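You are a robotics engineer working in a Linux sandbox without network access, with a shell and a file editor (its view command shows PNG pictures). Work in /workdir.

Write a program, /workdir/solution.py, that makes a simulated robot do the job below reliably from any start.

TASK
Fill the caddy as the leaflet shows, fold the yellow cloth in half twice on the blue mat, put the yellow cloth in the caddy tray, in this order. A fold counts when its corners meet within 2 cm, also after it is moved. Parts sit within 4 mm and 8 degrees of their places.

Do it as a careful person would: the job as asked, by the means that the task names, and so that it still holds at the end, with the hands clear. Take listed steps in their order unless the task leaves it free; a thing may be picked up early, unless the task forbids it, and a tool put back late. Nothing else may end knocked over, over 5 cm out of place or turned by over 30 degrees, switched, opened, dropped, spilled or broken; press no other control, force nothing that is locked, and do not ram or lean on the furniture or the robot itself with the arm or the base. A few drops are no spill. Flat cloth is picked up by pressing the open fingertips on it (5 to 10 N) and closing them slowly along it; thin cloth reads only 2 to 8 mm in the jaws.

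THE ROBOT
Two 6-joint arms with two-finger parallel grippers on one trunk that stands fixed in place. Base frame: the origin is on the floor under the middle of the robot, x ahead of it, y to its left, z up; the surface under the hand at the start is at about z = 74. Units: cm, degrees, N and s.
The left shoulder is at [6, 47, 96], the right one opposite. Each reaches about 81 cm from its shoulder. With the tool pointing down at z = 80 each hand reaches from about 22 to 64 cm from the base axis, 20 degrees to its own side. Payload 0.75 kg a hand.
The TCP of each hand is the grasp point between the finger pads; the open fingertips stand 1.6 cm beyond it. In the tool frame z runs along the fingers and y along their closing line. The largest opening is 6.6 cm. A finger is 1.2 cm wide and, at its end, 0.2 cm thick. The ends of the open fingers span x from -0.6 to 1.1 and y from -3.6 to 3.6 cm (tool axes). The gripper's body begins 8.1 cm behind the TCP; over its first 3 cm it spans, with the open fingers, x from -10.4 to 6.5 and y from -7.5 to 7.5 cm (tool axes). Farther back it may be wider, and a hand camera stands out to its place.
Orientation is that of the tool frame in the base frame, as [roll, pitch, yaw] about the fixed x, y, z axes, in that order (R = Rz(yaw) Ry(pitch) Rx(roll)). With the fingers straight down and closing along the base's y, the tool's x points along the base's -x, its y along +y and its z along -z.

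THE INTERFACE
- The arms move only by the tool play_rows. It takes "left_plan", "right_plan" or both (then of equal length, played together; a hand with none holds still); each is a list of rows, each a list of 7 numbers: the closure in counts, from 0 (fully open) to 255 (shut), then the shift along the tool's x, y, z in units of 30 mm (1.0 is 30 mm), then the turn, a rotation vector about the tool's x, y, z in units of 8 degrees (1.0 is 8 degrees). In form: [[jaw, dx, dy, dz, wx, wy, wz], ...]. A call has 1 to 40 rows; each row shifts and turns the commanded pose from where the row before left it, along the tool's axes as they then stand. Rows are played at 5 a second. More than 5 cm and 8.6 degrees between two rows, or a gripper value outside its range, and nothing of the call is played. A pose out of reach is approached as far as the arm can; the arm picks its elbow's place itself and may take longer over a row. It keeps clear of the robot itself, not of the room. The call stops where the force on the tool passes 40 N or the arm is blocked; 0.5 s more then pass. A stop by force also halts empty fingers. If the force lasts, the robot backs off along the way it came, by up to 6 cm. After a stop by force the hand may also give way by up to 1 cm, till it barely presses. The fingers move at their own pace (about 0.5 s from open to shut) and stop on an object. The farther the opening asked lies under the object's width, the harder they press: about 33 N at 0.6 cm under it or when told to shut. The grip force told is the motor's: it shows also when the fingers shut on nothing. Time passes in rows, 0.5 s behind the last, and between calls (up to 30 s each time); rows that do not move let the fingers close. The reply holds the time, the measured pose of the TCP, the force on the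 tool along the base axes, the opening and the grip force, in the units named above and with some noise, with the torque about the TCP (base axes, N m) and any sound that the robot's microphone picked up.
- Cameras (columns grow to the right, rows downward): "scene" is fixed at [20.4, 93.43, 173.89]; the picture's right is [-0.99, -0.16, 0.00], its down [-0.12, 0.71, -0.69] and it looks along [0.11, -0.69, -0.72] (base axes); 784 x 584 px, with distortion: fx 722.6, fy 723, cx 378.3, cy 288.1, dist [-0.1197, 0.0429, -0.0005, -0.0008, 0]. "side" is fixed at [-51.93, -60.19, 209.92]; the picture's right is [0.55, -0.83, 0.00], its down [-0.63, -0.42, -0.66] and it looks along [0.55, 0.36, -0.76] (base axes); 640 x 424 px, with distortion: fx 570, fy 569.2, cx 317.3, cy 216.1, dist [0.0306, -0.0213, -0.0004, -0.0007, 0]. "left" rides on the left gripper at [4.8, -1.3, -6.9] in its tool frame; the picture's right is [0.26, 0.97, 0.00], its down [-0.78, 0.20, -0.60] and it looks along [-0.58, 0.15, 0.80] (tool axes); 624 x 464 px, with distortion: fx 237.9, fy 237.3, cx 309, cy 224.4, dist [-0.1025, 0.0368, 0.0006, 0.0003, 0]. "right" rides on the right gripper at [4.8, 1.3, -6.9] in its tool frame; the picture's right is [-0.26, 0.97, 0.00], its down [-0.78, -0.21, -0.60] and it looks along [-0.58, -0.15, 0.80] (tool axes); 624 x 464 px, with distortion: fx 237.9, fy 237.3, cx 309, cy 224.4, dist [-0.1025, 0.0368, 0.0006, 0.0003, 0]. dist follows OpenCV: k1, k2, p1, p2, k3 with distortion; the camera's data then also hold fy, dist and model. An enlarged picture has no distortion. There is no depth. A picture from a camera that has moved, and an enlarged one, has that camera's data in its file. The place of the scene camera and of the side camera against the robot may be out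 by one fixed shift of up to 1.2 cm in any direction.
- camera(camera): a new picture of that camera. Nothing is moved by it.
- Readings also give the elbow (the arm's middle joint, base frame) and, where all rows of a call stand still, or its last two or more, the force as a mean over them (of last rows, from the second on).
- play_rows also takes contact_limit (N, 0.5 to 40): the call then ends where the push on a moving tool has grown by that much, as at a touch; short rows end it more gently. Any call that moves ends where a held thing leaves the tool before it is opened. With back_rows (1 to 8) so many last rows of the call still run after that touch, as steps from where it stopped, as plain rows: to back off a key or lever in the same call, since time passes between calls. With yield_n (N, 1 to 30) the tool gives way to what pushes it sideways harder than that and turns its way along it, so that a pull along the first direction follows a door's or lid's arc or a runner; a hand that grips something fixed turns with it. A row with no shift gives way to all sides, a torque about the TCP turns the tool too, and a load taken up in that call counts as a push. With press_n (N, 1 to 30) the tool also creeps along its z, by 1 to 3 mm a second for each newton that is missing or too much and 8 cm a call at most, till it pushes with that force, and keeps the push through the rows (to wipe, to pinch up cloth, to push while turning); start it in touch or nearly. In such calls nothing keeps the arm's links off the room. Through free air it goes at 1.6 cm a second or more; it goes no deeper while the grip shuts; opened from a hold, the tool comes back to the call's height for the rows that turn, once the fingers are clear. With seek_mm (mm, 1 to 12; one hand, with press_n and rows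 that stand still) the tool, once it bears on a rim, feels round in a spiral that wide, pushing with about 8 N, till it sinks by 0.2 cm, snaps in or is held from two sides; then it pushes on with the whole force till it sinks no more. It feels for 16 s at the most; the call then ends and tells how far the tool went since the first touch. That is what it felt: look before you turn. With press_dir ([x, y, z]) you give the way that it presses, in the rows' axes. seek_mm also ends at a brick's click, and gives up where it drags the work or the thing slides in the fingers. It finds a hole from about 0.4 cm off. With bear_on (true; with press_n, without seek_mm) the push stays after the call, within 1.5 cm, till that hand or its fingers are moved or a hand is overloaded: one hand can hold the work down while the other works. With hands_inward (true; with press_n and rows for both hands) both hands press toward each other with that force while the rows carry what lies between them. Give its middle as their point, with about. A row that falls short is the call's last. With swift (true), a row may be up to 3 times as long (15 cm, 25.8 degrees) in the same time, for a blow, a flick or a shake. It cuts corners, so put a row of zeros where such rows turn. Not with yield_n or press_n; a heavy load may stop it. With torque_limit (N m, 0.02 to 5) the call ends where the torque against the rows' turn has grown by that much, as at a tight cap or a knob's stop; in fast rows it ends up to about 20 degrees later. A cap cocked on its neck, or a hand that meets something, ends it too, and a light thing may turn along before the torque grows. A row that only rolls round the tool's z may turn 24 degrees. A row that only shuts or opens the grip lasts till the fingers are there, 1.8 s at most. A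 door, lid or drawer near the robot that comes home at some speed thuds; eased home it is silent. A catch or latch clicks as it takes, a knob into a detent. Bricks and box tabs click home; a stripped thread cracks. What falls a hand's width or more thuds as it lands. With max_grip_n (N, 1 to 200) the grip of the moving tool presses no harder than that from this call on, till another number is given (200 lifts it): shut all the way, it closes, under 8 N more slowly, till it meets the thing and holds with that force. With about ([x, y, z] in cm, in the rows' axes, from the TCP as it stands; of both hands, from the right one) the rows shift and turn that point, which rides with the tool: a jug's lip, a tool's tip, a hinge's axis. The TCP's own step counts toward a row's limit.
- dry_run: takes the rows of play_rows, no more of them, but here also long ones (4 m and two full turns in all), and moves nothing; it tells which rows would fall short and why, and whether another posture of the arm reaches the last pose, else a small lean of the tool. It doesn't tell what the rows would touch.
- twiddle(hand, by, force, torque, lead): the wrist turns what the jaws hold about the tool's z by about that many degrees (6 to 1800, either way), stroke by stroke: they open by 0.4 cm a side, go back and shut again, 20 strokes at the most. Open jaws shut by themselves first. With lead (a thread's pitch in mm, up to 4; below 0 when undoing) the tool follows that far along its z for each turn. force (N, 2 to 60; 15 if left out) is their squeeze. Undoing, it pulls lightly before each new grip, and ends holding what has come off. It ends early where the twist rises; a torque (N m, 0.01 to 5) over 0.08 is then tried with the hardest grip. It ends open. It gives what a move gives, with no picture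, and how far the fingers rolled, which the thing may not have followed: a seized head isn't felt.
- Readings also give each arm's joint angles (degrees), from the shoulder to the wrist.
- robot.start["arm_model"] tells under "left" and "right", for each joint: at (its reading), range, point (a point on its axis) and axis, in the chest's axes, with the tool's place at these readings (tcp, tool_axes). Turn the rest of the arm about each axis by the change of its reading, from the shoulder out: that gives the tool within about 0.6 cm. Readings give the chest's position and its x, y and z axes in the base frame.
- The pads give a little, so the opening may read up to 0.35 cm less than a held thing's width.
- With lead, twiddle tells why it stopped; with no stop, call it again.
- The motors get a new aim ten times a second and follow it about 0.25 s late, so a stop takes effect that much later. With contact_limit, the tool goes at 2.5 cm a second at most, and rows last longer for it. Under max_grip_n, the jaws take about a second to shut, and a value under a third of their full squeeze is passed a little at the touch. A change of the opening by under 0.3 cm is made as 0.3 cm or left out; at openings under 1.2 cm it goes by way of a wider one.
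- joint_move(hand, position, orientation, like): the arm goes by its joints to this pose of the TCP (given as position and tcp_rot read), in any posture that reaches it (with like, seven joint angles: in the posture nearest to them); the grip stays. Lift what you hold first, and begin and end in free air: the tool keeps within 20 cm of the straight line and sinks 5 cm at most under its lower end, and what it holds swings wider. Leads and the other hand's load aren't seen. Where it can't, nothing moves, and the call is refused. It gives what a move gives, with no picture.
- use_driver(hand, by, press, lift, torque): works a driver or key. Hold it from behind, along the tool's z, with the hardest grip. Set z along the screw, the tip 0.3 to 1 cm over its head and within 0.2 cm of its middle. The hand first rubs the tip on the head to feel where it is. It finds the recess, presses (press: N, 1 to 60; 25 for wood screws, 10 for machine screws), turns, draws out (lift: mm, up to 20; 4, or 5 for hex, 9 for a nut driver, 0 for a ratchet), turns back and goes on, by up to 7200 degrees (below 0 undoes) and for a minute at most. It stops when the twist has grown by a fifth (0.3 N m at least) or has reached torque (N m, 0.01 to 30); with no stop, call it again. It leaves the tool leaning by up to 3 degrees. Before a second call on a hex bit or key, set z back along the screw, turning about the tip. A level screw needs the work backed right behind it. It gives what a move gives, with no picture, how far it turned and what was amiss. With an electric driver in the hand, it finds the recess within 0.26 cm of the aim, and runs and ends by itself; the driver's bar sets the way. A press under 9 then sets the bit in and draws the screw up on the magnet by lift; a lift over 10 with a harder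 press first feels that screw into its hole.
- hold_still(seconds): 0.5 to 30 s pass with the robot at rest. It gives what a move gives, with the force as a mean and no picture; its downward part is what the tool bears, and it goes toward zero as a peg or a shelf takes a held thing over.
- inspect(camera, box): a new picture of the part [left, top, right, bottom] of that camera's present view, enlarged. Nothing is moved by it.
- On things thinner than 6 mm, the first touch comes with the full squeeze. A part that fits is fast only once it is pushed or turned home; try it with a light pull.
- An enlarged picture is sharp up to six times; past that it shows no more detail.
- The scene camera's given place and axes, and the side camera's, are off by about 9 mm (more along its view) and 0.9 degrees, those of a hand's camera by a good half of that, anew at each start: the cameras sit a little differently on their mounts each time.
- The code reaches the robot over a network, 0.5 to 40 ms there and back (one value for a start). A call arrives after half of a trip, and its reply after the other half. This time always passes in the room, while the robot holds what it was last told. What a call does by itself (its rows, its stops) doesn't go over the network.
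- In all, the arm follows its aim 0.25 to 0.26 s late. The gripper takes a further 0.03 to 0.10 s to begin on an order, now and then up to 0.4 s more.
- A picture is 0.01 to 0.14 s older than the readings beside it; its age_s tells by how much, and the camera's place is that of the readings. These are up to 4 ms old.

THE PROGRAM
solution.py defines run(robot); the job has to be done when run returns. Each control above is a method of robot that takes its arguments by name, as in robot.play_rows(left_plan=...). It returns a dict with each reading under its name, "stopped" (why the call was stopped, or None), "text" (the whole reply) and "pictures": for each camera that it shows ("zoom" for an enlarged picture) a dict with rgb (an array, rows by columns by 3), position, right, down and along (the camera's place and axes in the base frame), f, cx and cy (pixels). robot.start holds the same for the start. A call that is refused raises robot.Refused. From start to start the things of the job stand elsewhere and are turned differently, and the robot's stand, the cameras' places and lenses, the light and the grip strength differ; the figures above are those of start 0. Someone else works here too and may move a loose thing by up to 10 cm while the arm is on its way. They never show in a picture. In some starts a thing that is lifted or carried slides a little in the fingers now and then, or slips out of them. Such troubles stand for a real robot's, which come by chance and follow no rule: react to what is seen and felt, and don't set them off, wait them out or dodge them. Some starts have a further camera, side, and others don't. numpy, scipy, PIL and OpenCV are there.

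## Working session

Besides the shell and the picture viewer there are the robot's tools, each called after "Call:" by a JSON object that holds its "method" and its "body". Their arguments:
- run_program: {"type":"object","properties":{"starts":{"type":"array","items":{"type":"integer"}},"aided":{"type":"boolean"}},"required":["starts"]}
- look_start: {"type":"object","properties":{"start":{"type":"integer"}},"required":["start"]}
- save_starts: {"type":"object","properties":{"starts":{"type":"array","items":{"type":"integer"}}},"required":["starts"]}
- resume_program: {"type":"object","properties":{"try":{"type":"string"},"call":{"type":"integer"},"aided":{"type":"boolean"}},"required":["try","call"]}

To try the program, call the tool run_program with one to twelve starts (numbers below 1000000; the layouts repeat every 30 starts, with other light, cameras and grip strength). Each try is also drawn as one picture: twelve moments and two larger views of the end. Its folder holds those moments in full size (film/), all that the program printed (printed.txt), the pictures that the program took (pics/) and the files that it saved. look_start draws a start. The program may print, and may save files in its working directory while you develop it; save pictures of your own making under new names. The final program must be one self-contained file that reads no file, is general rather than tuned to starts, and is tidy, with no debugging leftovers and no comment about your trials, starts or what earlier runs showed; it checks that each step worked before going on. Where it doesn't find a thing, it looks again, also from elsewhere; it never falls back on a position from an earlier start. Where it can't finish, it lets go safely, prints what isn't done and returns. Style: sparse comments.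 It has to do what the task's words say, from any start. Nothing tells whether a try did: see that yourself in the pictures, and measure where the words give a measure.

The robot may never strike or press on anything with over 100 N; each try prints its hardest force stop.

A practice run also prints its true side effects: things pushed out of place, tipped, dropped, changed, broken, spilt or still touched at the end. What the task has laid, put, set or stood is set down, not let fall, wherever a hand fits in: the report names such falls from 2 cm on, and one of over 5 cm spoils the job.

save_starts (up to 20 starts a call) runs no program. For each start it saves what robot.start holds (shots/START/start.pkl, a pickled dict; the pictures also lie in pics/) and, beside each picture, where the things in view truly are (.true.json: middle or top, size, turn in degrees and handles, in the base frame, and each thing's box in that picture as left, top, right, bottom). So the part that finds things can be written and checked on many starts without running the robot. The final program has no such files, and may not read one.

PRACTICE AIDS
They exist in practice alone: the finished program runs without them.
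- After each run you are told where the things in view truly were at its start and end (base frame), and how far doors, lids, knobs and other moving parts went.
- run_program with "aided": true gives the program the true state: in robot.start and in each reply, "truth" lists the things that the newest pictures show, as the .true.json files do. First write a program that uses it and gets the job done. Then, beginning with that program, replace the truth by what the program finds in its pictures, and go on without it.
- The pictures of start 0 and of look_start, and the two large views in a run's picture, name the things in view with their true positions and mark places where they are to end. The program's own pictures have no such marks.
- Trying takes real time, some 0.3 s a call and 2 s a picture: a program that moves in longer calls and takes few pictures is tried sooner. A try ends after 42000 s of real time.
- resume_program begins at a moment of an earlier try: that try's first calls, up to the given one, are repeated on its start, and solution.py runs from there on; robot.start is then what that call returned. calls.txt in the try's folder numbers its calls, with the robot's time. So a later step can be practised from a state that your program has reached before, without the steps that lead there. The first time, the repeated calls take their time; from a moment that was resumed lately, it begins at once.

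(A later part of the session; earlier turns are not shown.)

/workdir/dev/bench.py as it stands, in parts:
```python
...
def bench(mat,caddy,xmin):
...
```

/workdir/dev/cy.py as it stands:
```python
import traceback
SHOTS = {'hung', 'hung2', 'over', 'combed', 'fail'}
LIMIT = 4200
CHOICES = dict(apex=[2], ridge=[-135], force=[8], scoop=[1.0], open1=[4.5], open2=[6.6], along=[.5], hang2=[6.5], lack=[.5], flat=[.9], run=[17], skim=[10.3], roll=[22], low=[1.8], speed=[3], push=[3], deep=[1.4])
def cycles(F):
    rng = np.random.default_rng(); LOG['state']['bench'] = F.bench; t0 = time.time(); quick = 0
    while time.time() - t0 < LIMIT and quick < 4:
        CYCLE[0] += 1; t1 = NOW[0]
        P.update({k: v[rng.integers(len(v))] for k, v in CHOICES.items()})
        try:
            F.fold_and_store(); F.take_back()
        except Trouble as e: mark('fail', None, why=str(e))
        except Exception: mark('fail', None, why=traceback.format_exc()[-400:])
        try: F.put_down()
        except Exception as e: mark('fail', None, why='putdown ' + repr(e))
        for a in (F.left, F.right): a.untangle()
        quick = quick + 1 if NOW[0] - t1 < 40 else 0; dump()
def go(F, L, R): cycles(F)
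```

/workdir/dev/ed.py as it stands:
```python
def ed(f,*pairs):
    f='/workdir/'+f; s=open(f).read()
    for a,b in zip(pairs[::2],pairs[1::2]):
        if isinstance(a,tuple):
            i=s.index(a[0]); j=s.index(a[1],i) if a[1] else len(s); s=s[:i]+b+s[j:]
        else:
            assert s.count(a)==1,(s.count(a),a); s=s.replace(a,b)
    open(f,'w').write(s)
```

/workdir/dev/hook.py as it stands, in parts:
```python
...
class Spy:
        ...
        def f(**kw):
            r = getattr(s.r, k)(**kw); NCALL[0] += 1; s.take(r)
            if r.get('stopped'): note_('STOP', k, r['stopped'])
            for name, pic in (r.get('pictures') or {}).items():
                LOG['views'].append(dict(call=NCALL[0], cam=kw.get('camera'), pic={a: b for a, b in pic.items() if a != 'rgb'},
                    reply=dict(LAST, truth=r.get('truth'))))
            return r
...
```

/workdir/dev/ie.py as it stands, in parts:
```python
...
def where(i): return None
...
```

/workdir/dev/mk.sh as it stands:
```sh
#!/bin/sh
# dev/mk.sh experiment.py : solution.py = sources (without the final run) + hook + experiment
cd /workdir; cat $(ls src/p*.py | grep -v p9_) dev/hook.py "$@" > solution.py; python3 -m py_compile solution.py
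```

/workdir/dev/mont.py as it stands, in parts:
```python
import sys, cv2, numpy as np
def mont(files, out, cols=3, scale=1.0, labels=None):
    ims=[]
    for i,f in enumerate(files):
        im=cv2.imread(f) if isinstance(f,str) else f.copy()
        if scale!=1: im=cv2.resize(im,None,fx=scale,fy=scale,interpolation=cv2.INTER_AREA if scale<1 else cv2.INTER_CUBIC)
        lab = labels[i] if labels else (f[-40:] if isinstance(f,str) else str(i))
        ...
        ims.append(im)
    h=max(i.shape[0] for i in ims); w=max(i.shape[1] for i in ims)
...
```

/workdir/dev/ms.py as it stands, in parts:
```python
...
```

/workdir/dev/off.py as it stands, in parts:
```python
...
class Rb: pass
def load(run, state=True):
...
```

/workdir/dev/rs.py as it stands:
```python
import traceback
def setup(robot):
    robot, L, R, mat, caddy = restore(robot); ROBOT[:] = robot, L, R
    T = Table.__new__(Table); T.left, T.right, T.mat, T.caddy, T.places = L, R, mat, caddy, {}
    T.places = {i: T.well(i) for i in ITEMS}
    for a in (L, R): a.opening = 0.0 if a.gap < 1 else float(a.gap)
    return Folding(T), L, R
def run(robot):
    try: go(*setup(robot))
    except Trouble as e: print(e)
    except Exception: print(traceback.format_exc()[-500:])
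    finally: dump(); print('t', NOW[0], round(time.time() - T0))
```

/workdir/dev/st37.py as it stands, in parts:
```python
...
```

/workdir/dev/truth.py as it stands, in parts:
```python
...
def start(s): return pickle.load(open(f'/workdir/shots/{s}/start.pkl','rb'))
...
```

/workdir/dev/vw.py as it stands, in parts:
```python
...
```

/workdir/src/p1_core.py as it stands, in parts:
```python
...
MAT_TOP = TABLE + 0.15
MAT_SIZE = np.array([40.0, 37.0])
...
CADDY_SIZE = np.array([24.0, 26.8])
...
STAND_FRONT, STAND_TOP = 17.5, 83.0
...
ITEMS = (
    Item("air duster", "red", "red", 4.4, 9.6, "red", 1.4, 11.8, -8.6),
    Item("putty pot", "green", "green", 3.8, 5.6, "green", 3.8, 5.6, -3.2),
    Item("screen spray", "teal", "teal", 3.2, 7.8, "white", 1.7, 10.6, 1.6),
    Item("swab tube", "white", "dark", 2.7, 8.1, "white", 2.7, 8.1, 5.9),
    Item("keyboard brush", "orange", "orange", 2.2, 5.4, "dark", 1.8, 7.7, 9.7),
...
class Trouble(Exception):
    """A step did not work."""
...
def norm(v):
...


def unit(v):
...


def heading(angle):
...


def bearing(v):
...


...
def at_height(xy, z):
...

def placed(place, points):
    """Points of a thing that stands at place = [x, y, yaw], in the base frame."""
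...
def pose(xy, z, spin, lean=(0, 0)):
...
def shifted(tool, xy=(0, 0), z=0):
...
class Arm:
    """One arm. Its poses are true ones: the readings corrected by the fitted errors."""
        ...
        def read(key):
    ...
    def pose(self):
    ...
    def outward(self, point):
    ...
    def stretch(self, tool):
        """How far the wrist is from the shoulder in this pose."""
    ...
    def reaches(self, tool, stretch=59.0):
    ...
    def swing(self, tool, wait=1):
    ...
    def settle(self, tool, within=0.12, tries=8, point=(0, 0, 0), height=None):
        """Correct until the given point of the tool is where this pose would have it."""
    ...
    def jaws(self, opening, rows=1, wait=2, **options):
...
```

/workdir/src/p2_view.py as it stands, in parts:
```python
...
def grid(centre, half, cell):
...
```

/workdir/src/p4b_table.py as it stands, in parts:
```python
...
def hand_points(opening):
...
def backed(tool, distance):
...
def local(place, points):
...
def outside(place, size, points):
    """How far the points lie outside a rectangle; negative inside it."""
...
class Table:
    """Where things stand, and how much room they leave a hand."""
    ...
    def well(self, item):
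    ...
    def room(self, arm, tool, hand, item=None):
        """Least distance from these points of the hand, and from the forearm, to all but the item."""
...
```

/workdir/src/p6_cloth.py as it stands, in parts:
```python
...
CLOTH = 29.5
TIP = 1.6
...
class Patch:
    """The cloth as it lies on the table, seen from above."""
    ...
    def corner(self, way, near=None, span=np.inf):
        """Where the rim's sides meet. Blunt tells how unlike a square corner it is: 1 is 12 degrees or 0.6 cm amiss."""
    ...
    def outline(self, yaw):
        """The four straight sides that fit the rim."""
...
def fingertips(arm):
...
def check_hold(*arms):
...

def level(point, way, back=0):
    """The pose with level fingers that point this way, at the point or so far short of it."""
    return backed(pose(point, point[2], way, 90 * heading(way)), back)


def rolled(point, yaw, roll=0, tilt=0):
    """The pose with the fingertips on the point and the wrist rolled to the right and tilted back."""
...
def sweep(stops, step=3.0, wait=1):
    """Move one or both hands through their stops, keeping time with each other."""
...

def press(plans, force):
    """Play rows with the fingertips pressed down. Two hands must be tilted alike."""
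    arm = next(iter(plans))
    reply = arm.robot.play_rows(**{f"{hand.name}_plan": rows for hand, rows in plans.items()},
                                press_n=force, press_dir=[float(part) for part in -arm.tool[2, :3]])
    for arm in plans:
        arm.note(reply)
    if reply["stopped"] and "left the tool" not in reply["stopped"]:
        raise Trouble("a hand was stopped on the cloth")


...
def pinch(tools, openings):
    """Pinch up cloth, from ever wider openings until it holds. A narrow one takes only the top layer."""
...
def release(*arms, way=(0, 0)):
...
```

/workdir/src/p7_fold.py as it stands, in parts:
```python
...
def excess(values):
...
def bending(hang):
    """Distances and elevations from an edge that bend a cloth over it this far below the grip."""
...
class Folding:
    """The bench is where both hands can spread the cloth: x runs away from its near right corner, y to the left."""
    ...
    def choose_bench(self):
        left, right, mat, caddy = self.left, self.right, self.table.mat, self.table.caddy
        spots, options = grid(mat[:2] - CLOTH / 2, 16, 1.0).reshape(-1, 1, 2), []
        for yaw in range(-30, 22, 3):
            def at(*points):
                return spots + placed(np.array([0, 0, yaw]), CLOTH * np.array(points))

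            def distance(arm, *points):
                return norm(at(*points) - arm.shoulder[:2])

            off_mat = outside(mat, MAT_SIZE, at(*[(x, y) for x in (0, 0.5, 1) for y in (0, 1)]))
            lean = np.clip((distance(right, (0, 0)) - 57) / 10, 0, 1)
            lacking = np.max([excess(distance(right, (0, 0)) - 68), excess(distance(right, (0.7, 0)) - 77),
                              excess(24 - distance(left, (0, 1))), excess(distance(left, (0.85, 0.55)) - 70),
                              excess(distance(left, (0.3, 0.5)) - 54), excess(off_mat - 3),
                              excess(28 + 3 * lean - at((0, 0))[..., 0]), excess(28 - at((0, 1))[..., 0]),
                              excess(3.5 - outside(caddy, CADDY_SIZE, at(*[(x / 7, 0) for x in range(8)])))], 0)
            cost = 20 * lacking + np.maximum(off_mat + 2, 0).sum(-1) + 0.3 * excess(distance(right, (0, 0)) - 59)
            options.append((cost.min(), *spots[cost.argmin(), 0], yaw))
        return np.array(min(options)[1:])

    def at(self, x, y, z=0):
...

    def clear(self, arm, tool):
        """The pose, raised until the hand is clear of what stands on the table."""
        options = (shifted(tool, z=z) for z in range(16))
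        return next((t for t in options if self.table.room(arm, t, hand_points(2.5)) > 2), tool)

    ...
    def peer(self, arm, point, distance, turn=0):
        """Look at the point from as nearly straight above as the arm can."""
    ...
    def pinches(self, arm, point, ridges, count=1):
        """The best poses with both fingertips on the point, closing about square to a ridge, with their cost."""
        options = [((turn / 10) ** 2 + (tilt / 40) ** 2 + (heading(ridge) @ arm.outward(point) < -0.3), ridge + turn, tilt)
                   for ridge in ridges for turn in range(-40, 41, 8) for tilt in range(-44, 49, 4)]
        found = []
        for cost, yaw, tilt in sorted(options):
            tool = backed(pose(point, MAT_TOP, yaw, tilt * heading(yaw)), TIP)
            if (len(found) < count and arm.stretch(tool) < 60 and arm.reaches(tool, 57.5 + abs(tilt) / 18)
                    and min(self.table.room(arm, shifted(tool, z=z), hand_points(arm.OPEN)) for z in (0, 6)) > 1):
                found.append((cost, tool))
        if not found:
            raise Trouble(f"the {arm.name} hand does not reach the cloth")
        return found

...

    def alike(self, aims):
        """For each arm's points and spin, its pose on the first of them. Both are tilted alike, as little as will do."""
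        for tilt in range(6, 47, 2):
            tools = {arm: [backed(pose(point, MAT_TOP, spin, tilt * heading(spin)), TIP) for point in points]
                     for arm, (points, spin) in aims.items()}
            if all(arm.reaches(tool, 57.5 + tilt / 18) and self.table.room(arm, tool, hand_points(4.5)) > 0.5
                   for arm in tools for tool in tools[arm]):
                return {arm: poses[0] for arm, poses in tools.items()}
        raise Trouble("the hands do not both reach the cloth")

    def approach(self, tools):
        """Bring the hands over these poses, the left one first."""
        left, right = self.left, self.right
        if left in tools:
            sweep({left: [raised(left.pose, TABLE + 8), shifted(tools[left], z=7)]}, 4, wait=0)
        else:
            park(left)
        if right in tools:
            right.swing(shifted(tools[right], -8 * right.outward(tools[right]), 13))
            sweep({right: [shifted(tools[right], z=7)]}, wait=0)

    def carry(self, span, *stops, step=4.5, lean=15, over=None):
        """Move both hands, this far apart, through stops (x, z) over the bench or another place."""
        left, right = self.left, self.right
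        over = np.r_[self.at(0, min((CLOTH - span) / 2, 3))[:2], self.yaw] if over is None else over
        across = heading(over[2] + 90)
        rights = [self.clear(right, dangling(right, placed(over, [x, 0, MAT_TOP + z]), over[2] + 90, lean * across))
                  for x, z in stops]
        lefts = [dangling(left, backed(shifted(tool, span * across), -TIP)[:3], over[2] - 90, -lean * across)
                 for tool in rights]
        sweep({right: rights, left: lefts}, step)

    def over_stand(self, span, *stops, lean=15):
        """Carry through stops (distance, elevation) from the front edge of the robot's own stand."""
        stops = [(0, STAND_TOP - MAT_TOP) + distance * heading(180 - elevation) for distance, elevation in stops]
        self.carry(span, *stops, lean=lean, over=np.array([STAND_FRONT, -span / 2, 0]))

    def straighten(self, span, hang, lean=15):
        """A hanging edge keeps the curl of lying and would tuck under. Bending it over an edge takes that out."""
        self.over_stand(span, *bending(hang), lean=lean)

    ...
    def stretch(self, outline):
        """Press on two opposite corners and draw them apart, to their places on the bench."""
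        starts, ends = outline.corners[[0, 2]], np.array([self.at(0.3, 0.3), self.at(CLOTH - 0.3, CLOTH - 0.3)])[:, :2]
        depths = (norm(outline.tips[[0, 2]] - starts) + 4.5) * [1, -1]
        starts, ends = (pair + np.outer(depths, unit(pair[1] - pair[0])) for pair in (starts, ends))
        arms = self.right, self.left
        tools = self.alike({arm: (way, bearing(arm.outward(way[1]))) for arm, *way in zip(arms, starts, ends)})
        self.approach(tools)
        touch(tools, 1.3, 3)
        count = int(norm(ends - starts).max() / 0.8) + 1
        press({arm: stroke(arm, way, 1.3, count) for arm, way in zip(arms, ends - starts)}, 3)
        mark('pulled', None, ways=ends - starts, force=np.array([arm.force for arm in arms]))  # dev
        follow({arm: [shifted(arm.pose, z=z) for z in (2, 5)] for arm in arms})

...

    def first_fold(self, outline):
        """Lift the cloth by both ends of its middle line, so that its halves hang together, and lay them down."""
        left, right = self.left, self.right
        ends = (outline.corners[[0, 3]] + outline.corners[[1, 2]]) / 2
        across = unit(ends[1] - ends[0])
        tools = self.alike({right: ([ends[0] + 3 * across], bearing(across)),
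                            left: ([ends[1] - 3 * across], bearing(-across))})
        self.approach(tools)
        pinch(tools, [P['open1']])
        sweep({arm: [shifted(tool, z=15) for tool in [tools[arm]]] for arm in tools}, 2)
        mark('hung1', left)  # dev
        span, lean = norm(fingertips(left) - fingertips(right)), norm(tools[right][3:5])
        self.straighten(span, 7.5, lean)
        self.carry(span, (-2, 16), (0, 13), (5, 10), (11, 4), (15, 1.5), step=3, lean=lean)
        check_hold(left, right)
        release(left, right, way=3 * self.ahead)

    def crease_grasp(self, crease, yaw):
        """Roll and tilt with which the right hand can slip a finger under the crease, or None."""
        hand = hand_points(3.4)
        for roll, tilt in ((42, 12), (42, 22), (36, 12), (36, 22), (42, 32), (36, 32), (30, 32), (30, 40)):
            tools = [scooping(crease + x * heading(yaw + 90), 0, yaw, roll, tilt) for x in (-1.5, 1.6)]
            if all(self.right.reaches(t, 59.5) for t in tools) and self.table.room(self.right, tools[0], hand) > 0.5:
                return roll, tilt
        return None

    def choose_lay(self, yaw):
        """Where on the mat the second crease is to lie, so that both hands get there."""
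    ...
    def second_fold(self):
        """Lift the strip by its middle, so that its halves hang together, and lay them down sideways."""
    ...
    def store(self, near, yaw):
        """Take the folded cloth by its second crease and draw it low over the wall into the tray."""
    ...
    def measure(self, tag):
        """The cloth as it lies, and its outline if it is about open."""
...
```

```bash
cd /workdir; cat dev/fe.py | head -30; cat dev/truth.py | head -20; ls dev | tr '\n' ' '; grep -l "Table.__new__" dev/*.py
```

```text
exec(open('/workdir/dev/off.py').read())
# fold errors in (ahead, left): strip top-minus-lower right,left; square layers bottom..top relative to layer 2
f=lambda v:' '.join('%4.1f'%x for x in np.ravel(v))
for run in sorted(glob.glob('/workdir/runs/'+sys.argv[1]+('' if '_' in sys.argv[1] else '*'))):
    for m in pickle.load(open(run+'/log.pkl','rb'))['marks']:
        c=m['c']
        if m['tag']=='hung2': o=c[:,2].argsort(); lo=sorted(o[:2],key=lambda i:c[i,1]); up=sorted(o[2:],key=lambda i:c[i,1])
        if m['tag']=='placed': pl=c
        if m['tag']=='strip':
            ac=unit(c[lo[1],:2]-c[lo[0],:2]); A=np.array([-left_of(ac),ac])
            print('\n%s.%d'%(run[-2:],m['cycle']),m['P']['style'][0],'w%.0f'%norm(c[lo[1]]-c[lo[0]]),f((c[up]-c[lo])[:,:2]@A.T),end='')
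        if m['tag'] in('square','stored'): print(' |',' ,'.join(f((c[i]-c[lo[1]])[:2]@A.T) for i in (up[0],lo[0],up[1])),end='')
import json,pickle,numpy as np
def load(s):
    T={}
    for c in ['scene','left','right','side']:
        try:
            for t in json.load(open(f'/workdir/shots/{s}/pics/000_{c}.true.json'))['things']: T[t['name']]=t
        except Exception as e: pass
    return T
def start(s): return pickle.load(open(f'/workdir/shots/{s}/start.pkl','rb'))
NAMES=('air duster','putty pot','screen spray','swab tube','keyboard brush')
bench.py c1.py cc.py ci.py cl.py cov.py cr.py cs.py cs2.py cu.py cy.py e1.py e2.py e3.py ed.py ex.py f2.py fe.py fell.py fric.py hook.py ic.py ie.py it.py jumps.py kin.py kin2.py lib0.py meas1.py mk.sh mont.py ms.py off.py p4_old.txt p5_old.txt p6_layfold.txt p7_layfold.txt p7_old.txt pics.py plans.py res.py rs.py st.py st37.py state.py t1.py t10.py t11.py t12.py t13.py t14.py t2.py t3.py t4.py t5.py t6.py t7.py t8.py t9.py te.py tg.py tp.py trk.py truth.py tt.py tv.py vw.py x1.py x2.py x3.py x4.py x5.py x6.py x7.py y1.py y2.py zm.py zs.py dev/ie.py
dev/rs.py
dev/t11.py
dev/t14.py
dev/t3.py
```

```bash
cd /workdir; cat > dev/rc.py <<'E'
exec(open('/workdir/dev/off.py').read())
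exec(open('/workdir/dev/cy.py').read()); P={k:v[0] for k,v in CHOICES.items()}
def mark(*a,**k): pass
def scene(s):
    T=TR.load(s); rb=Rb(); rb.start=TR.start(s); L,R=Arm(rb,'left'),Arm(rb,'right')
    t=Table.__new__(Table); t.left,t.right=L,R; t.mat=np.r_[T['blue mat']['top'][:2],T['blue mat']['yaw']]; t.caddy=np.r_[T['caddy']['centre'][:2],T['caddy']['yaw']]
    t.places={}; t.places={i:t.well(i) for i in ITEMS}
    return Folding(t),L,R
def tilt(f):
    try: return '%2.0f'%norm(list(f().values())[0][3:5])
    except Trouble: return 'XX'
if __name__=='__main__':
  for s in range(30):
    F,L,R=scene(s); at=lambda x,y:F.at(x,y)[:2]; o=''
    for d in ((0,0),(3,0),(-3,0),(0,3)):
        o+=' '+tilt(lambda:F.alike({a:([p+d[0]*F.ahead+d[1]*F.across,p],bearing(a.outward(p))) for a,p in ((R,at(3.5,3.5)),(L,at(26,26)))}))
    o+=' f1 '+tilt(lambda:F.alike({R:([at(14.75,3)],F.yaw+90),L:([at(14.75,26.5)],F.yaw-90)}))
    t=rolled(F.at(7.5,14.75),F.yaw); o+=' f2 %.0f'%L.stretch(t)
    try: o+=' lay %s'%np.round(local(F.bench,F.choose_lay(F.yaw)))
    except Trouble: o+=' lay XX'
    print(s,F.bench.round(),'off %.1f'%outside(F.table.mat,MAT_SIZE,np.array([at(x,y) for x in (0,CLOTH) for y in (0,CLOTH)])).max(),o)
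E
python3 dev/rc.py
```

```text
0 [32.  3. -9.] off -2.1   8 14  8 14 f1 20 f2 47 lay [9. 7.]
1 [36. -2. 12.] off -2.3   6 10  6 10 f1 XX f2 48 lay [ 8. 11.]
2 [29.  8.  0.] off -0.8  16 18 16 22 f1 34 f2 39 lay [6. 1.]
3 [33.  1.  3.] off -2.0   6 10  6 12 f1 30 f2 46 lay [8. 8.]
4 [29. 19.  0.] off 1.0  XX XX XX XX f1 XX f2 33 lay [ 4. -0.]
5 [36. -2.  9.] off -2.1   6 10  6 10 f1 38 f2 48 lay [ 9. 12.]
6 [31. 13.  3.] off 3.5  XX XX XX XX f1 XX f2 36 lay [5. 1.]
7 [33. -1.  9.] off -0.7   6  8  6  8 f1 32 f2 45 lay [6. 7.]
8 [31. 18. -3.] off 1.2  XX XX XX XX f1 XX f2 36 lay [2. 1.]
9 [29.  7. -6.] off -2.1  14 18 14 22 f1 28 f2 41 lay [7. 5.]
10 [31. 16. -3.] off -0.1  XX XX XX XX f1 XX f2 38 lay [6. 1.]
11 [38.  9. -6.] off -2.2  30 34 30 XX f1 XX f2 48 lay [7. 4.]
12 [38.  2. 15.] off -2.2  16 22 16 22 f1 XX f2 45 lay [8. 9.]
13 [30. -1.  3.] off 1.1   6  6  6  6 f1 18 f2 45 lay [5. 5.]
14 [29.  5.  3.] off 3.0  10 14 10 16 f1 30 f2 41 lay [4. 3.]
15 [28.  4.  0.] off -1.7   8 12  8 14 f1 24 f2 41 lay [8. 3.]
16 [33.  3. -6.] off -2.2  10 14 10 16 f1 26 f2 47 lay [9. 8.]
17 [30.  7.  3.] off -1.5  16 20 16 24 f1 XX f2 39 lay [8. 2.]
18 [31.  6.  6.] off -2.3  16 20 16 22 f1 44 f2 40 lay [6. 4.]
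19 [37.  0. 12.] off -2.6  10 16 10 16 f1 XX f2 47 lay [ 8. 10.]
20 [ 31. -10.   3.] off -2.8   6  8  6  6 f1  6 f2 53 lay [ 7. 15.]
21 [31. 13.  0.] off -0.2  XX XX XX XX f1 XX f2 37 lay [5. 4.]
22 [ 30.   8. -12.] off -2.0  16 18 16 22 f1 26 f2 44 lay [9. 4.]
23 [30. -4.  3.] off 1.9   6  6  6  6 f1 10 f2 47 lay [4. 9.]
24 [28.  6.  0.] off -0.6  12 14 12 18 f1 28 f2 40 lay [5. 5.]
25 [33.  8. -6.] off -1.9  20 22 20 26 f1 36 f2 44 lay [8. 5.]
26 [ 33.   6. -12.] off -2.4  16 18 16 24 f1 28 f2 47 lay [8. 5.]
27 [30.  8.  3.] off 1.3  18 22 18 24 f1 42 f2 39 lay [5. 3.]
28 [37. 13. -9.] off 1.9  XX XX XX XX f1 XX f2 45 lay [9. 0.]
29 [26.  6.  0.] off 4.6  10 14 XX 18 f1 26 f2 38 lay [5. 2.]
```

```bash
cd /workdir; cat > /tmp/a.py <<'E'
__name__='x'
exec(open('/workdir/dev/rc.py').read())
sq=np.array([(x,y) for x in np.linspace(-.5,.5,9) for y in np.linspace(-.5,.5,9) if max(abs(x),abs(y))==.5])*CLOTH
for s in range(30):
    F,L,R=scene(s); mat,cad=F.table.mat,F.table.caddy; spots=grid(mat,25,1.).reshape(-1,1,2); out=[]
    for edge,xmin in ((3,24),(6,21)):
      best=[]
      for yaw in range(-50,21,3):
        pts=spots+placed(np.array([0,0,yaw]),sq); p=spots[:,0]+11.75*heading(yaw-90)
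        ok=(outside(cad,CADDY_SIZE,pts).min(1)>1)&(local(mat,pts)[...,1].min(1)>-18.5-edge)&(pts[...,0].min(1)>xmin)
        w=at_height(p-21.6*.72*heading(yaw+90),74.15+21.6*.695); st=np.where(ok,norm(w-R.shoulder),99)
        best.append((st.min(),yaw,*local(mat,spots[st.argmin(),0])))
      out.append(np.round(min(best)))
    if out[0][0]>54: print(s,mat.round(),cad.round(),'d %.0f'%norm(mat[:2]-R.shoulder[:2]),*out)
E
python3 /tmp/a.py; python3 dev/mont.py view/a.png 3 0.52 shots/4/pics/000_scene.png shots/8/pics/000_scene.png shots/10/pics/000_scene.png shots/28/pics/000_scene.png shots/6/pics/000_scene.png shots/21/pics/000_scene.png
```

```text
4 [ 41.  38. -82.] [ 51.   4. -82.] d 91 [62. -2.  5. -2.] [60.  1.  5. -5.]
6 [ 39.  30. -76.] [ 53.  -3. -76.] d 84 [57. -5.  3.  0.] [55.  1.  4. -4.]
8 [  46.   36. -100.] [  45.    1. -100.] d 93 [ 59. -11.   7.  -4.] [ 59. -11.   6.  -7.]
10 [ 48.  34. -94.] [ 51.  -1. -94.] d 92 [59. -5.  6. -6.] [58. -5.  7. -9.]
11 [ 56.  25. -95.] [ 58. -10. -95.] d 88 [56. -8.  7. -5.] [54. -5.  7. -9.]
12 [ 49.  23. -77.] [ 62. -10. -77.] d 82 [ 55. -32.   1.  -0.] [ 52. -26.   1.  -3.]
21 [ 42.  31. -87.] [ 49.  -4. -87.] d 86 [56. -2.  6. -3.] [54.  1.  7. -6.]
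28 [  59.   29. -101.] [  58.   -6. -101.] d 93 [ 60. -11.   7.  -6.] [ 59. -11.   7.  -9.]
```

View /workdir/view/a.png

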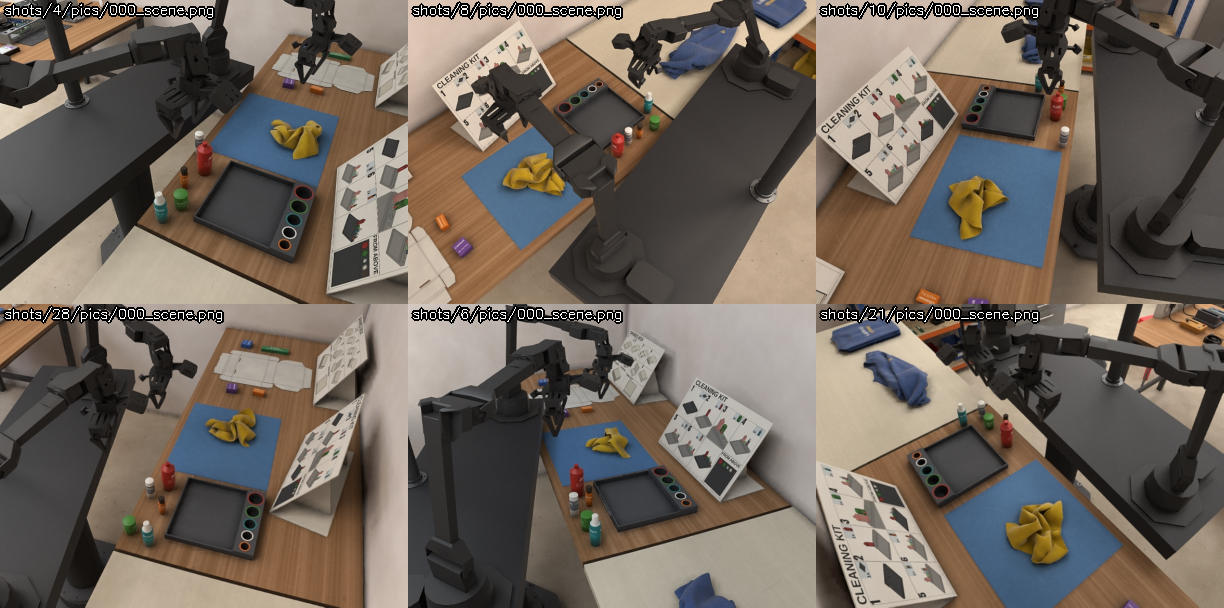

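```bash
cd /workdir; cat > /tmp/e.py <<'E'
import sys; sys.path.insert(0,'dev')
from ed import ed
ed('src/p6_cloth.py',('def press(plans','    for arm in plans:\n        arm.note'),'''def press(plans, force):
    """Play rows with the fingertips of one or both hands pressed down."""
    down = unit(-sum(arm.tool[2, :3] for arm in plans)).tolist()
    reply = next(iter(plans)).robot.play_rows(
        **{f"{arm.name}_plan": rows for arm, rows in plans.items()}, press_n=force, press_dir=down)
''',"def level(point, way",'''def tilted(point, spin, tilt):
    """The pose with both fingertips at this point."""
    return backed(pose(point, point[2], spin, tilt * heading(spin)), TIP)


def level(point, way''')
ed('src/p7_fold.py',('    def alike(','    def approach('),'''    def reaching(self, arm, points, spins, least=6):
        """The least tilted pose on the first point from which the hand also gets to the others."""
        for tilt, spin in product(range(int(least), 49, 2), spins):
            tools = [tilted(at_height(point, MAT_TOP), spin, tilt) for point in points]
            if all(arm.reaches(tool, 57.5 + tilt / 18) and self.table.room(arm, tool, hand_points(4.5)) > 0.5
                   for tool in tools):
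                return tools[0]
        raise Trouble(f"the {arm.name} hand does not reach the cloth")

    def both_reaching(self, right_aim, left_aim):
        """Hands that press together share one direction in their own axes, so they are tilted about alike."""
        tool = self.reaching(self.right, *right_aim)
        return {self.right: tool, self.left: self.reaching(self.left, *left_aim, max(norm(tool[3:5]) - 24, 6))}

''',
"backed(pose(point, MAT_TOP, yaw, tilt * heading(yaw)), TIP)","tilted(at_height(point, MAT_TOP), yaw, tilt)",
"step=4.5, lean=15, over=None","step=4.5, leans=(15, 15), over=None",
"over[2] + 90, lean * across","over[2] + 90, leans[0] * across",
"over[2] - 90, -lean * across","over[2] - 90, -leans[1] * across",
"def over_stand(self, span, *stops, lean=15)","def over_stand(self, span, *stops, **options)",
"self.carry(span, *stops, lean=lean, over=np.array([STAND_FRONT, -span / 2, 0]))","self.carry(span, *stops, over=np.array([STAND_FRONT, -span / 2, 0]), **options)",
"def straighten(self, span, hang, lean=15)","def straighten(self, span, hang, **options)",
"*bending(hang), lean=lean)","*bending(hang), **options)",
"np.array([self.at(0.3, 0.3), self.at(CLOTH - 0.3, CLOTH - 0.3)])[:, :2]","placed(self.bench, [[-P['over']] * 2, [CLOTH + P['over']] * 2])",
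"self.alike({arm: (way, bearing(arm.outward(way[1]))) for arm, *way in zip(arms, starts, ends)})",
"self.both_reaching(*[(way, bearing(arm.outward(way[1])) - arm.side * np.arange(0, 61, 10))\n                                     for arm, *way in zip(arms, starts, ends)])",
("    def first_fold(","    def crease_grasp("),'''    def pass_crease(self, outline, ends, way):
        """The left hand pinches the middle line's right end and passes it on. Gives its pose for the other end."""
        left, right, across = self.left, self.right, heading(way)
        tool = self.reaching(left, [ends[0] + P['inside'] * across], [way - 180], 20)
        options = ((shift, tilted(at_height(ends[0] + (P['inside'] - 2.7 - shift) * across, MAT_TOP + 4), way, tilt))
                   for shift in range(12) for tilt in range(40, 61, 5))
        shift, grip = next(((s, t) for s, t in options if right.reaches(t, 59)), (None, None))
        if grip is None:
            raise Trouble("the right hand does not reach the cloth")
        self.approach({left: tool})
        pinch({left: tool}, [P['open1']])
        sweep({left: [shifted(tool, z=4), shifted(tool, -shift * across, 4)]}, 1.5)
        grip = shifted(grip, *np.split(left.pose[:3] - shifted(tool, -shift * across, 4)[:3], [2])[:1])
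        right.opening = 5
        right.swing(shifted(grip, -9 * across, 10))
        sweep({right: [shifted(grip, -3 * across, 4), grip]}, 1.5)
        right.settle(grip, 0.25, 3, height=0.4)
        mark('astride', right)  # dev
        right.jaws(0, rows=4)
        mark('passed', right, gap=[10 * right.gap, 10 * left.gap], shift=shift, tilt=norm(grip[3:5]))  # dev
        check_hold(right)
        left.jaws(2.5)
        sweep({left: [backed(left.pose, 8)], right: [self.clear(right, shifted(grip, z=-2), 0.8)]}, 2)
        edge = Patch([self.peer(left, ends[1] - shift * across, 26, -90)], ends[1])
        corners = [edge.corner(corner - outline.corners.mean(0)).point for corner in outline.corners[2:]]
        mark('edge', None, corners=np.array(corners))  # dev
        return self.reaching(left, [np.mean(corners, 0) - 3 * across], [way - 180])

    def first_fold(self, outline):
        """Lift the cloth by both ends of its middle line, so that its halves hang together, and lay them down."""
        arms = right, left = self.right, self.left
        ends = (outline.corners[[0, 3]] + outline.corners[[1, 2]]) / 2
        way = bearing(ends[1] - ends[0])
        try:
            tools = self.both_reaching(([ends[0] + 3 * heading(way)], [way]), ([ends[1] - 3 * heading(way)], [way - 180]))
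            if P['pass']: raise Trouble()  # dev
        except Trouble:
            tools = {left: self.pass_crease(outline, ends, way)}
        self.approach(tools)
        pinch(tools, [P['open1']])
        sweep({arm: [shifted(arm.pose, z=MAT_TOP + 15 - fingertips(arm)[2])] for arm in arms}, 2)
        span, leans = norm(fingertips(left) - fingertips(right)), [norm(arm.pose[3:5]) for arm in arms]
        mark('hung1', left, span=span, leans=leans)  # dev
        self.straighten(span, 7.5, leans=leans)
        mark('combed1', None)  # dev
        self.carry(span, (-7, 16), (-4, 13), (2, 10), (9, 4.5), (13, 2), (16, 1.5), step=3, leans=leans)
        check_hold(left, right)
        release(left, right, way=3 * self.ahead)

''',
"def clear(self, arm, tool):","def clear(self, arm, tool, room=2):","hand_points(2.5)) > 2), tool)","hand_points(2.5)) > room), tool)",
"grip = shifted(grip, *np.split(left.pose[:3] - shifted(tool, -shift * across, 4)[:3], [2])[:1])","grip = shifted(grip, left.pose[:2] - tool[:2] + shift * across)")
ed('dev/cy.py',("CHOICES =","def cycles"),"""CHOICES = dict(apex=[2], ridge=[-135], force=[8], scoop=[1.0], open1=[4.5], open2=[6.6], along=[.5], hang2=[6.5], lack=[.5], flat=[.9], run=[17, 21], skim=[10.3], roll=[22, 40], low=[1.8], speed=[3], push=[3], deep=[1.4],
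    over=[.3, .7], inside=[5.5])
CHOICES['pass'] = [0, 1]
""","'combed', 'fail'","'combed', 'combed1', 'fail'")
ed('dev/rc.py',("    for d in ((0,0)","    t=rolled"),"""    for d in ((0,0),(3,0),(-3,0),(0,3)):
        o+=' '+tilt(lambda:F.both_reaching(*[([p+d[0]*F.ahead+d[1]*F.across,p],bearing(a.outward(p))-a.side*np.arange(0,61,10)) for a,p in ((R,at(2.7,2.7)),(L,at(26.8,26.8)))]))
    o+=' f1 '+tilt(lambda:F.both_reaching(([at(14.75,3)],[F.yaw+90]),([at(14.75,26.5)],[F.yaw-90])))
    o+=' p '+tilt(lambda:{0:F.reaching(L,[at(14.75,5.5)],[F.yaw-90],20)})+str(next(((sh,t) for sh in range(12) for t in range(40,61,5) if R.reaches(tilted(F.at(14.75,2.8-sh,4),F.yaw+90,t),59)),None))
""")
E
python3 /tmp/e.py; python3 dev/rc.py | cut -d' ' -f1,2- | sed 's/ f2.*//'
```

```text
0 [32.  3. -9.] off -2.1   6  8  6 12 f1 20 p 20(0, 40)
1 [36. -2. 12.] off -2.3   6  8  6  8 f1 XX p 20(0, 55)
2 [29.  8.  0.] off -0.8  14 16 14 20 f1 34 p 20(0, 40)
3 [33.  1.  3.] off -2.0   6  8  6 10 f1 30 p 20(0, 40)
4 [29. 19.  0.] off 1.0  40 44 40 XX f1 XX p 20(5, 60)
5 [36. -2.  9.] off -2.1   6  8  6  8 f1 38 p 20(0, 45)
6 [31. 13.  3.] off 3.5  28 30 28 34 f1 XX p 20(3, 60)
7 [33. -1.  9.] off -0.7   6  6  6  6 f1 32 p 20(0, 40)
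8 [31. 18. -3.] off 1.2  XX XX XX XX f1 XX p 20(4, 60)
9 [29.  7. -6.] off -2.1  12 14 12 20 f1 28 p 20(0, 40)
10 [31. 16. -3.] off -0.1  34 XX 34 42 f1 XX p 20(3, 60)
11 [38.  9. -6.] off -2.2  28 30 28 34 f1 XX p 20(2, 60)
12 [38.  2. 15.] off -2.2  14 18 14 18 f1 XX p 20None
13 [30. -1.  3.] off 1.1   6  6  6  6 f1 18 p 20(0, 40)
14 [29.  5.  3.] off 3.0   8 12  8 14 f1 30 p 20(0, 40)
15 [28.  4.  0.] off -1.7   6  8  6 12 f1 24 p 20(0, 40)
16 [33.  3. -6.] off -2.2   8 10  8 14 f1 26 p 20(0, 40)
17 [30.  7.  3.] off -1.5  14 18 14 20 f1 XX p 20(0, 45)
18 [31.  6.  6.] off -2.3  14 18 14 20 f1 44 p 20(0, 50)
19 [37.  0. 12.] off -2.6   8 12  8 12 f1 XX p 20(5, 55)
20 [ 31. -10.   3.] off -2.8   6  6  6  6 f1  6 p 22(0, 40)
21 [31. 13.  0.] off -0.2  28 32 28 36 f1 XX p 20(2, 55)
22 [ 30.   8. -12.] off -2.0  14 16 14 20 f1 26 p 20(0, 40)
23 [30. -4.  3.] off 1.9   6  6  6  6 f1 10 p 20(0, 40)
24 [28.  6.  0.] off -0.6  10 12 10 16 f1 28 p 20(0, 40)
25 [33.  8. -6.] off -1.9  16 20 16 24 f1 36 p 20(0, 40)
26 [ 33.   6. -12.] off -2.4  14 16 14 22 f1 28 p 20(0, 40)
27 [30.  8.  3.] off 1.3  16 18 16 22 f1 42 p 20(0, 45)
28 [37. 13. -9.] off 1.9  34 38 34 42 f1 XX p 20(2, 60)
29 [26.  6.  0.] off 4.6   8 XX 12 16 f1 26 p 20(0, 40)
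```

```bash
cd /workdir; cat > /tmp/e.py <<'E'
import sys; sys.path.insert(0,'dev')
from ed import ed
ed('src/p7_fold.py',"""            cost = 20 * lacking + np.maximum(off_mat + 2, 0).sum(-1) + 0.3 * excess(distance(right, (0, 0)) - 59)
""","""            cost = (20 * lacking + np.maximum(off_mat + 2, 0).sum(-1) + 0.3 * excess(distance(right, (0, 0)) - 59)
                    + 3 * excess(distance(right, (0.5, -0.3)) - 57.5))
""","bearing(arm.outward(way[1])) - arm.side * np.arange(0, 61, 10))","bearing(arm.outward(way[1])) + sorted(range(-50, 51, 10), key=abs))")
E
python3 /tmp/e.py; python3 dev/rc.py | sed 's/ f2.*//' | awk '$1~/^(1|4|6|8|10|11|12|17|18|19|21|27|28|29)$/'
```

```text
1 [32.  2.  0.] off 0.6   6  8  6 12 f1 28 p 20(0, 40)
4 [29. 19.  0.] off 1.0  40 44 40 XX f1 XX p 20(5, 60)
6 [31. 13.  3.] off 3.5  28 30 28 34 f1 XX p 20(3, 60)
8 [31. 18. -3.] off 1.2  XX XX XX XX f1 XX p 20(4, 60)
10 [31. 16. -3.] off -0.1  34 XX 34 42 f1 XX p 20(3, 60)
11 [ 33.  11. -12.] off 3.0  26 28 26 32 f1 XX p 20(0, 45)
12 [31.  4.  3.] off 3.0  10 12 10 16 f1 34 p 20(0, 40)
17 [29.  7.  0.] off -1.1  12 16 12 20 f1 34 p 20(0, 40)
18 [29.  7.  0.] off -0.9  12 16 12 20 f1 34 p 20(0, 40)
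19 [31.  3.  0.] off 2.6   6 10  6 12 f1 28 p 20(0, 40)
21 [31. 11.  3.] off -0.9  24 26 24 30 f1 XX p 20(1, 60)
27 [30.  8.  3.] off 1.3  16 18 16 22 f1 42 p 20(0, 45)
28 [37. 13. -9.] off 1.9  34 38 34 42 f1 XX p 20(2, 60)
29 [26.  6.  0.] off 4.6   8 XX 12 16 f1 26 p 20(0, 40)
```

```bash
cd /workdir; cat > /tmp/x.py <<'E'
def go(F, L, R):
    P.update({k: v[0] for k, v in CHOICES.items()}); P['pass'] = 1; P['over'] = .7; P['roll'] = 40
    F.stretch(F.measure('found')[1])
    F.first_fold(F.measure('stretched')[1])
    F.store(*F.second_fold())
E
dev/mk.sh dev/st37.py dev/rs.py dev/cy.py dev/ex.py /tmp/x.py
```

```text
(no output)
```

Call:
{"method": "resume_program", "body": {"try": "057_start37", "call": 369, "aided": true}}

```text
start 37: the program ran to its end; ended at 600 s after 40 calls; force stops 0; side effects: screen cloth is still touched; picture: runs/066_start37/film.png
truly, at the start (base frame, cm): air duster middle [34.0, -14.0, 79.9], turned -58.0 degrees; putty pot middle [36.6, -29.4, 76.8], turned -135.0 degrees; screen spray middle [39.1, -37.9, 79.3], turned 152.0 degrees; swab tube middle [52.3, -32.7, 78.0], turned -28.0 degrees; keyboard brush middle [37.3, -21.6, 77.8], turned -156.0 degrees; yellow cloth middle [47.0, 25.1, 76.0], its own corners [[37.2, 23.8, 75.2], [43.2, 21.0, 74.3], [56.1, 19.1, 74.3], [46.5, 38.0, 74.4]], 23% lying open; blue mat top [42.7, 18.0, 74.2], turned -77.0 degrees; caddy tray top [52.8, -15.6, 74.4], turned -77.0 degrees; caddy middle [55.7, -14.9, 75.5], turned -77.0 degrees
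truly, at the end (base frame, cm): air duster middle [62.9, -6.4, 80.3], turned -65.0 degrees; putty pot middle [64.0, -11.8, 77.2], turned -75.0 degrees; screen spray middle [64.8, -16.6, 79.7], turned -141.0 degrees; swab tube middle [65.6, -20.7, 78.4], turned 45.0 degrees; keyboard brush middle [66.4, -24.5, 78.2], turned -103.0 degrees; yellow cloth middle [44.6, 13.8, 74.8], its own corners [[55.9, 30.1, 74.3], [56.7, 0.9, 74.3], [39.4, -3.5, 74.3], [27.3, 23.6, 74.7]], 83% lying open; blue mat top [42.7, 18.0, 74.2], turned -77.0 degrees; caddy tray top [51.3, -17.5, 74.4], turned -79.0 degrees; caddy middle [54.3, -16.9, 75.5], turned -79.0 degrees; leaflet middle [80.4, 21.8, 87.3], turned -81.0 degrees; fan carton middle [29.5, 49.3, 75.2], turned -70.0 degrees; paste carton middle [41.1, 52.5, 75.1], turned 7.0 degrees
truly, parts that move: white spares box right back ear turns from 90 (shut) to 0 (open) degrees: 0 at the start, 0 to 0 on the way, 0 at the end; white spares box right lid wing turns from 90 (shut) to 0 (open) degrees: 0 at the start, 0 to 0 on the way, 0 at the end; white spares box right side turns from 90 (shut) to 0 (open) degrees: 0 at the start, 0 to 0 on the way, 0 at the end; white spares box right front ear turns from 90 (shut) to 0 (open) degrees: -0 at the start, -0 to -0 on the way, -0 at the end
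the right hand does not hold the cloth
t 600.3 116
```

```bash
cd /workdir; python3 dev/ms.py 066 '.*' | sed 's/ L \[.*//; s/ corners=[^ ]*//' | cut -c1-230; cat dev/tg.py
```

```text
37.0 found v3 sides=[20.7,26.6,30.1,30.4] lack=[0.7,0.2,1.7,0.9] area=81.8 c [[57.4,29.1,74.3],[57.2,2.7,75.7],[37.6,-3.7,74.3],[28.6,24.7,74.7]]
37.0 pulled v3 ways=[[-5.3,0.9],[-1.2,2.6]] force=[[9.6,11.4,7.3],[12.3,-7.8,7.3]] c [[56.3,31.2,74.3],[61.0,3.3,74.3],[32.8,-2.3,74.3],[27.3,26.7,74.7]]
37.0 stretched v5 sides=[29.2,28.9,28.7,29.0] lack=[0.4,0.3,0.3,0.2] area=97.2 c [[55.5,32.0,74.3],[60.8,3.3,74.3],[32.1,-2.2,74.3],[27.0,26.8,74.7]]
37.0 pressed v6 aim=[[46.2,5.5]] c [[55.5,32.0,74.3],[60.9,3.2,74.3],[32.2,-2.3,74.3],[27.0,26.7,74.7]]
37.0 pinched v7 opening=4.5 gap=[2.3] c [[56.0,30.5,74.3],[57.8,1.1,74.3],[36.2,-3.6,74.3],[27.2,24.8,74.7]]
37.0 astride v8 c [[55.9,30.1,74.3],[56.7,0.9,74.3],[39.4,-3.5,74.3],[27.3,23.6,74.7]]
37.0 passed v9 gap=[0.0,2.3] shift=0 tilt=40.0 c [[55.9,30.1,74.3],[56.7,0.9,74.3],[39.4,-3.5,74.3],[27.3,23.6,74.7]]
import sys
exec(open('/workdir/dev/off.py').read())
# tg.py RUNGLOB tags cols [cycles] [full]: crops round the cloth for tagged views
import re
def crop(im,w):
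    h=cv2.cvtColor(cv2.GaussianBlur(im,(0,0),1.5),cv2.COLOR_BGR2HSV)
    m=cv2.morphologyEx(cv2.inRange(h,(20,165,50),(30,255,255)),cv2.MORPH_OPEN,disc(2)); n,lab,st,_=cv2.connectedComponentsWithStats(cv2.dilate(m,disc(8)))
    x,y,bw,bh=st[1+st[1:,4].argmax(),:4] if n>1 and 'full' not in sys.argv else (0,0,im.shape[1],im.shape[0]); b=[x,y,x+bw,y+bh]; r=max(bw,bh,90)*(.5 if 'full' in sys.argv else .56); k=w/2/r
    return cv2.warpAffine(cv2.GaussianBlur(im,(0,0),max(.3,.4/k)),np.array([[k,0,w/2-k*(b[0]+b[2])/2],[0,k,w/2-k*(b[1]+b[3])/2]]),(w,w),flags=cv2.INTER_CUBIC)
cols=int(sys.argv[3]); w=min(1200//cols,400); ims=[]; tags=[]
for run in sorted(glob.glob('/workdir/runs/'+sys.argv[1]+('' if '_' in sys.argv[1] else '*'))):
    D=load(run.split('/')[-1])
    for m in D['marks']:
        if re.fullmatch(sys.argv[2],m['tag']) and (len(sys.argv)<5 or sys.argv[4] in ('all','full') or str(m['cycle']) in sys.argv[4].split(',') or '%s.%d'%(run.split('start')[-1],m['cycle']) in sys.argv[4].split(',')):
            ims.append(crop(marked(D,m["view"]),w)); tags.append('%s.%d %s'%(run.split('start')[-1],m['cycle'],m['tag']))
mont(ims[:48],'/workdir/view/a.png',cols,1,tags); print(len(ims))
```

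```bash
cd /workdir; python3 dev/vw.py 066 7,8,9 3; python3 dev/ms.py 066 'astride' | sed 's/.* L /L /'; ls runs/066_start37/film | tail -4
```

```text
L [46.2,5.4,78.2] R [47.4,2.5,78.9]
08_596s.png
09_596s.png
10_600s.png
11_600s.png
```

View /workdir/view/a.png

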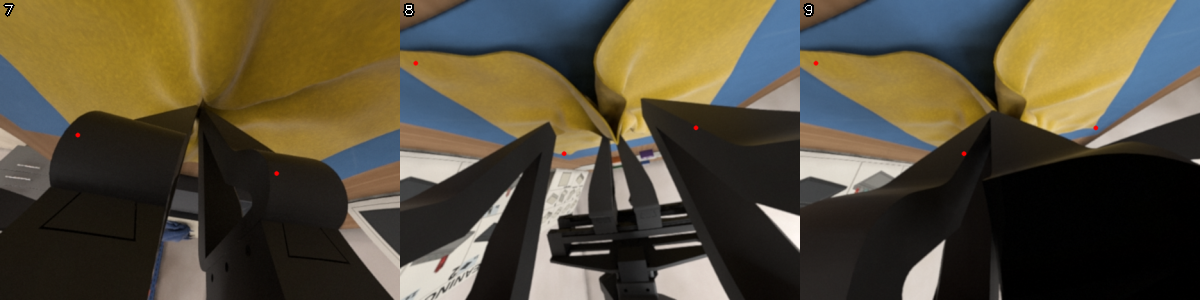

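```bash
cd /workdir; cat > /tmp/e.py <<'E'
import sys; sys.path.insert(0,'dev')
from ed import ed
ed('src/p7_fold.py',("        tool = self.reaching(left, [ends[0] + P['inside']","        check_hold(right)\n        left.jaws(2.5)"),'''        spot = ends[0] + P['inside'] * across
        options = ((shift, tilted(at_height(spot - (2.6 + shift) * across, MAT_TOP + 3.7), way, tilt))
                   for shift in range(12) for tilt in range(40, 61, 5))
        shift, grip = next(((s, t) for s, t in options if right.reaches(t, 59)), (None, None))
        if grip is None:
            raise Trouble("the right hand does not reach the cloth")
        tools = {left: self.reaching(left, [spot], [way - 180])}
        self.approach(tools)
        pinch(tools, [P['open1']])
        offer = tilted(at_height(spot - shift * across, MAT_TOP + 5), way - 180, 35)
        sweep({left: [shifted(tools[left], z=5), offer]}, 1.5)
        grip[:3] += left.pose[:3] - offer[:3]
        right.opening = 5
        right.swing(shifted(grip, -9 * across, 10))
        sweep({right: [shifted(grip, -3 * across, 4), grip]}, 1.5)
        right.settle(grip, 0.25, 3, height=0.3)
        mark('astride', right)  # dev
        mark('hung')  # dev
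        right.jaws(0, rows=4)
        mark('passed', right, gap=[10 * right.gap, 10 * left.gap], shift=shift, tilt=norm(grip[3:5]))  # dev
''')
E
python3 /tmp/e.py; dev/mk.sh dev/st37.py dev/rs.py dev/cy.py dev/ex.py /tmp/x.py
```

```text
(no output)
```

Call:
{"method": "resume_program", "body": {"try": "057_start37", "call": 369, "aided": true}}

```text
start 37: the program ran to its end; ended at 715 s after 115 calls; force stops 0; side effects: none; picture: runs/067_start37/film.png
truly, at the start (base frame, cm): air duster middle [34.0, -14.0, 79.9], turned -58.0 degrees; putty pot middle [36.6, -29.4, 76.8], turned -135.0 degrees; screen spray middle [39.1, -37.9, 79.3], turned 152.0 degrees; swab tube middle [52.3, -32.7, 78.0], turned -28.0 degrees; keyboard brush middle [37.3, -21.6, 77.8], turned -156.0 degrees; yellow cloth middle [47.0, 25.1, 76.0], its own corners [[37.2, 23.8, 75.2], [43.2, 21.0, 74.3], [56.1, 19.1, 74.3], [46.5, 38.0, 74.4]], 23% lying open; blue mat top [42.7, 18.0, 74.2], turned -77.0 degrees; caddy tray top [52.8, -15.6, 74.4], turned -77.0 degrees; caddy middle [55.7, -14.9, 75.5], turned -77.0 degrees
truly, at the end (base frame, cm): air duster middle [62.9, -6.4, 80.3], turned -65.0 degrees; putty pot middle [64.0, -11.8, 77.2], turned -75.0 degrees; screen spray middle [64.8, -16.6, 79.7], turned -141.0 degrees; swab tube middle [65.6, -20.7, 78.4], turned 45.0 degrees; keyboard brush middle [66.4, -24.5, 78.2], turned -103.0 degrees; yellow cloth middle [51.0, -17.6, 74.8], its own corners [[43.0, -12.4, 74.8], [44.0, -9.9, 74.5], [43.0, -12.1, 74.5], [43.2, -12.5, 75.7]], 28% lying open; blue mat top [42.7, 18.0, 74.2], turned -77.0 degrees; caddy tray top [51.3, -17.5, 74.4], turned -79.0 degrees; caddy middle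 [54.3, -16.9, 75.5], turned -79.0 degrees
truly, parts that move: white spares box right back ear turns from 90 (shut) to 0 (open) degrees: 0 at the start, 0 to 0 on the way, 0 at the end; white spares box right lid wing turns from 90 (shut) to 0 (open) degrees: 0 at the start, 0 to 0 on the way, 0 at the end; white spares box right side turns from 90 (shut) to 0 (open) degrees: 0 at the start, 0 to 0 on the way, 0 at the end; white spares box right front ear turns from 90 (shut) to 0 (open) degrees: -0 at the start, -0 to -0 on the way, -0 at the end; white spares box front wall turns from 90 (shut) to 0 (open) degrees: -0 at the start, -0 to -0 on the way, -0 at the end; white spares box wall top turns from 90 (shut) to 0 (open) degrees: -0 at the start, -0 to -0 on the way, -0 at the end
t 715.1 417
```

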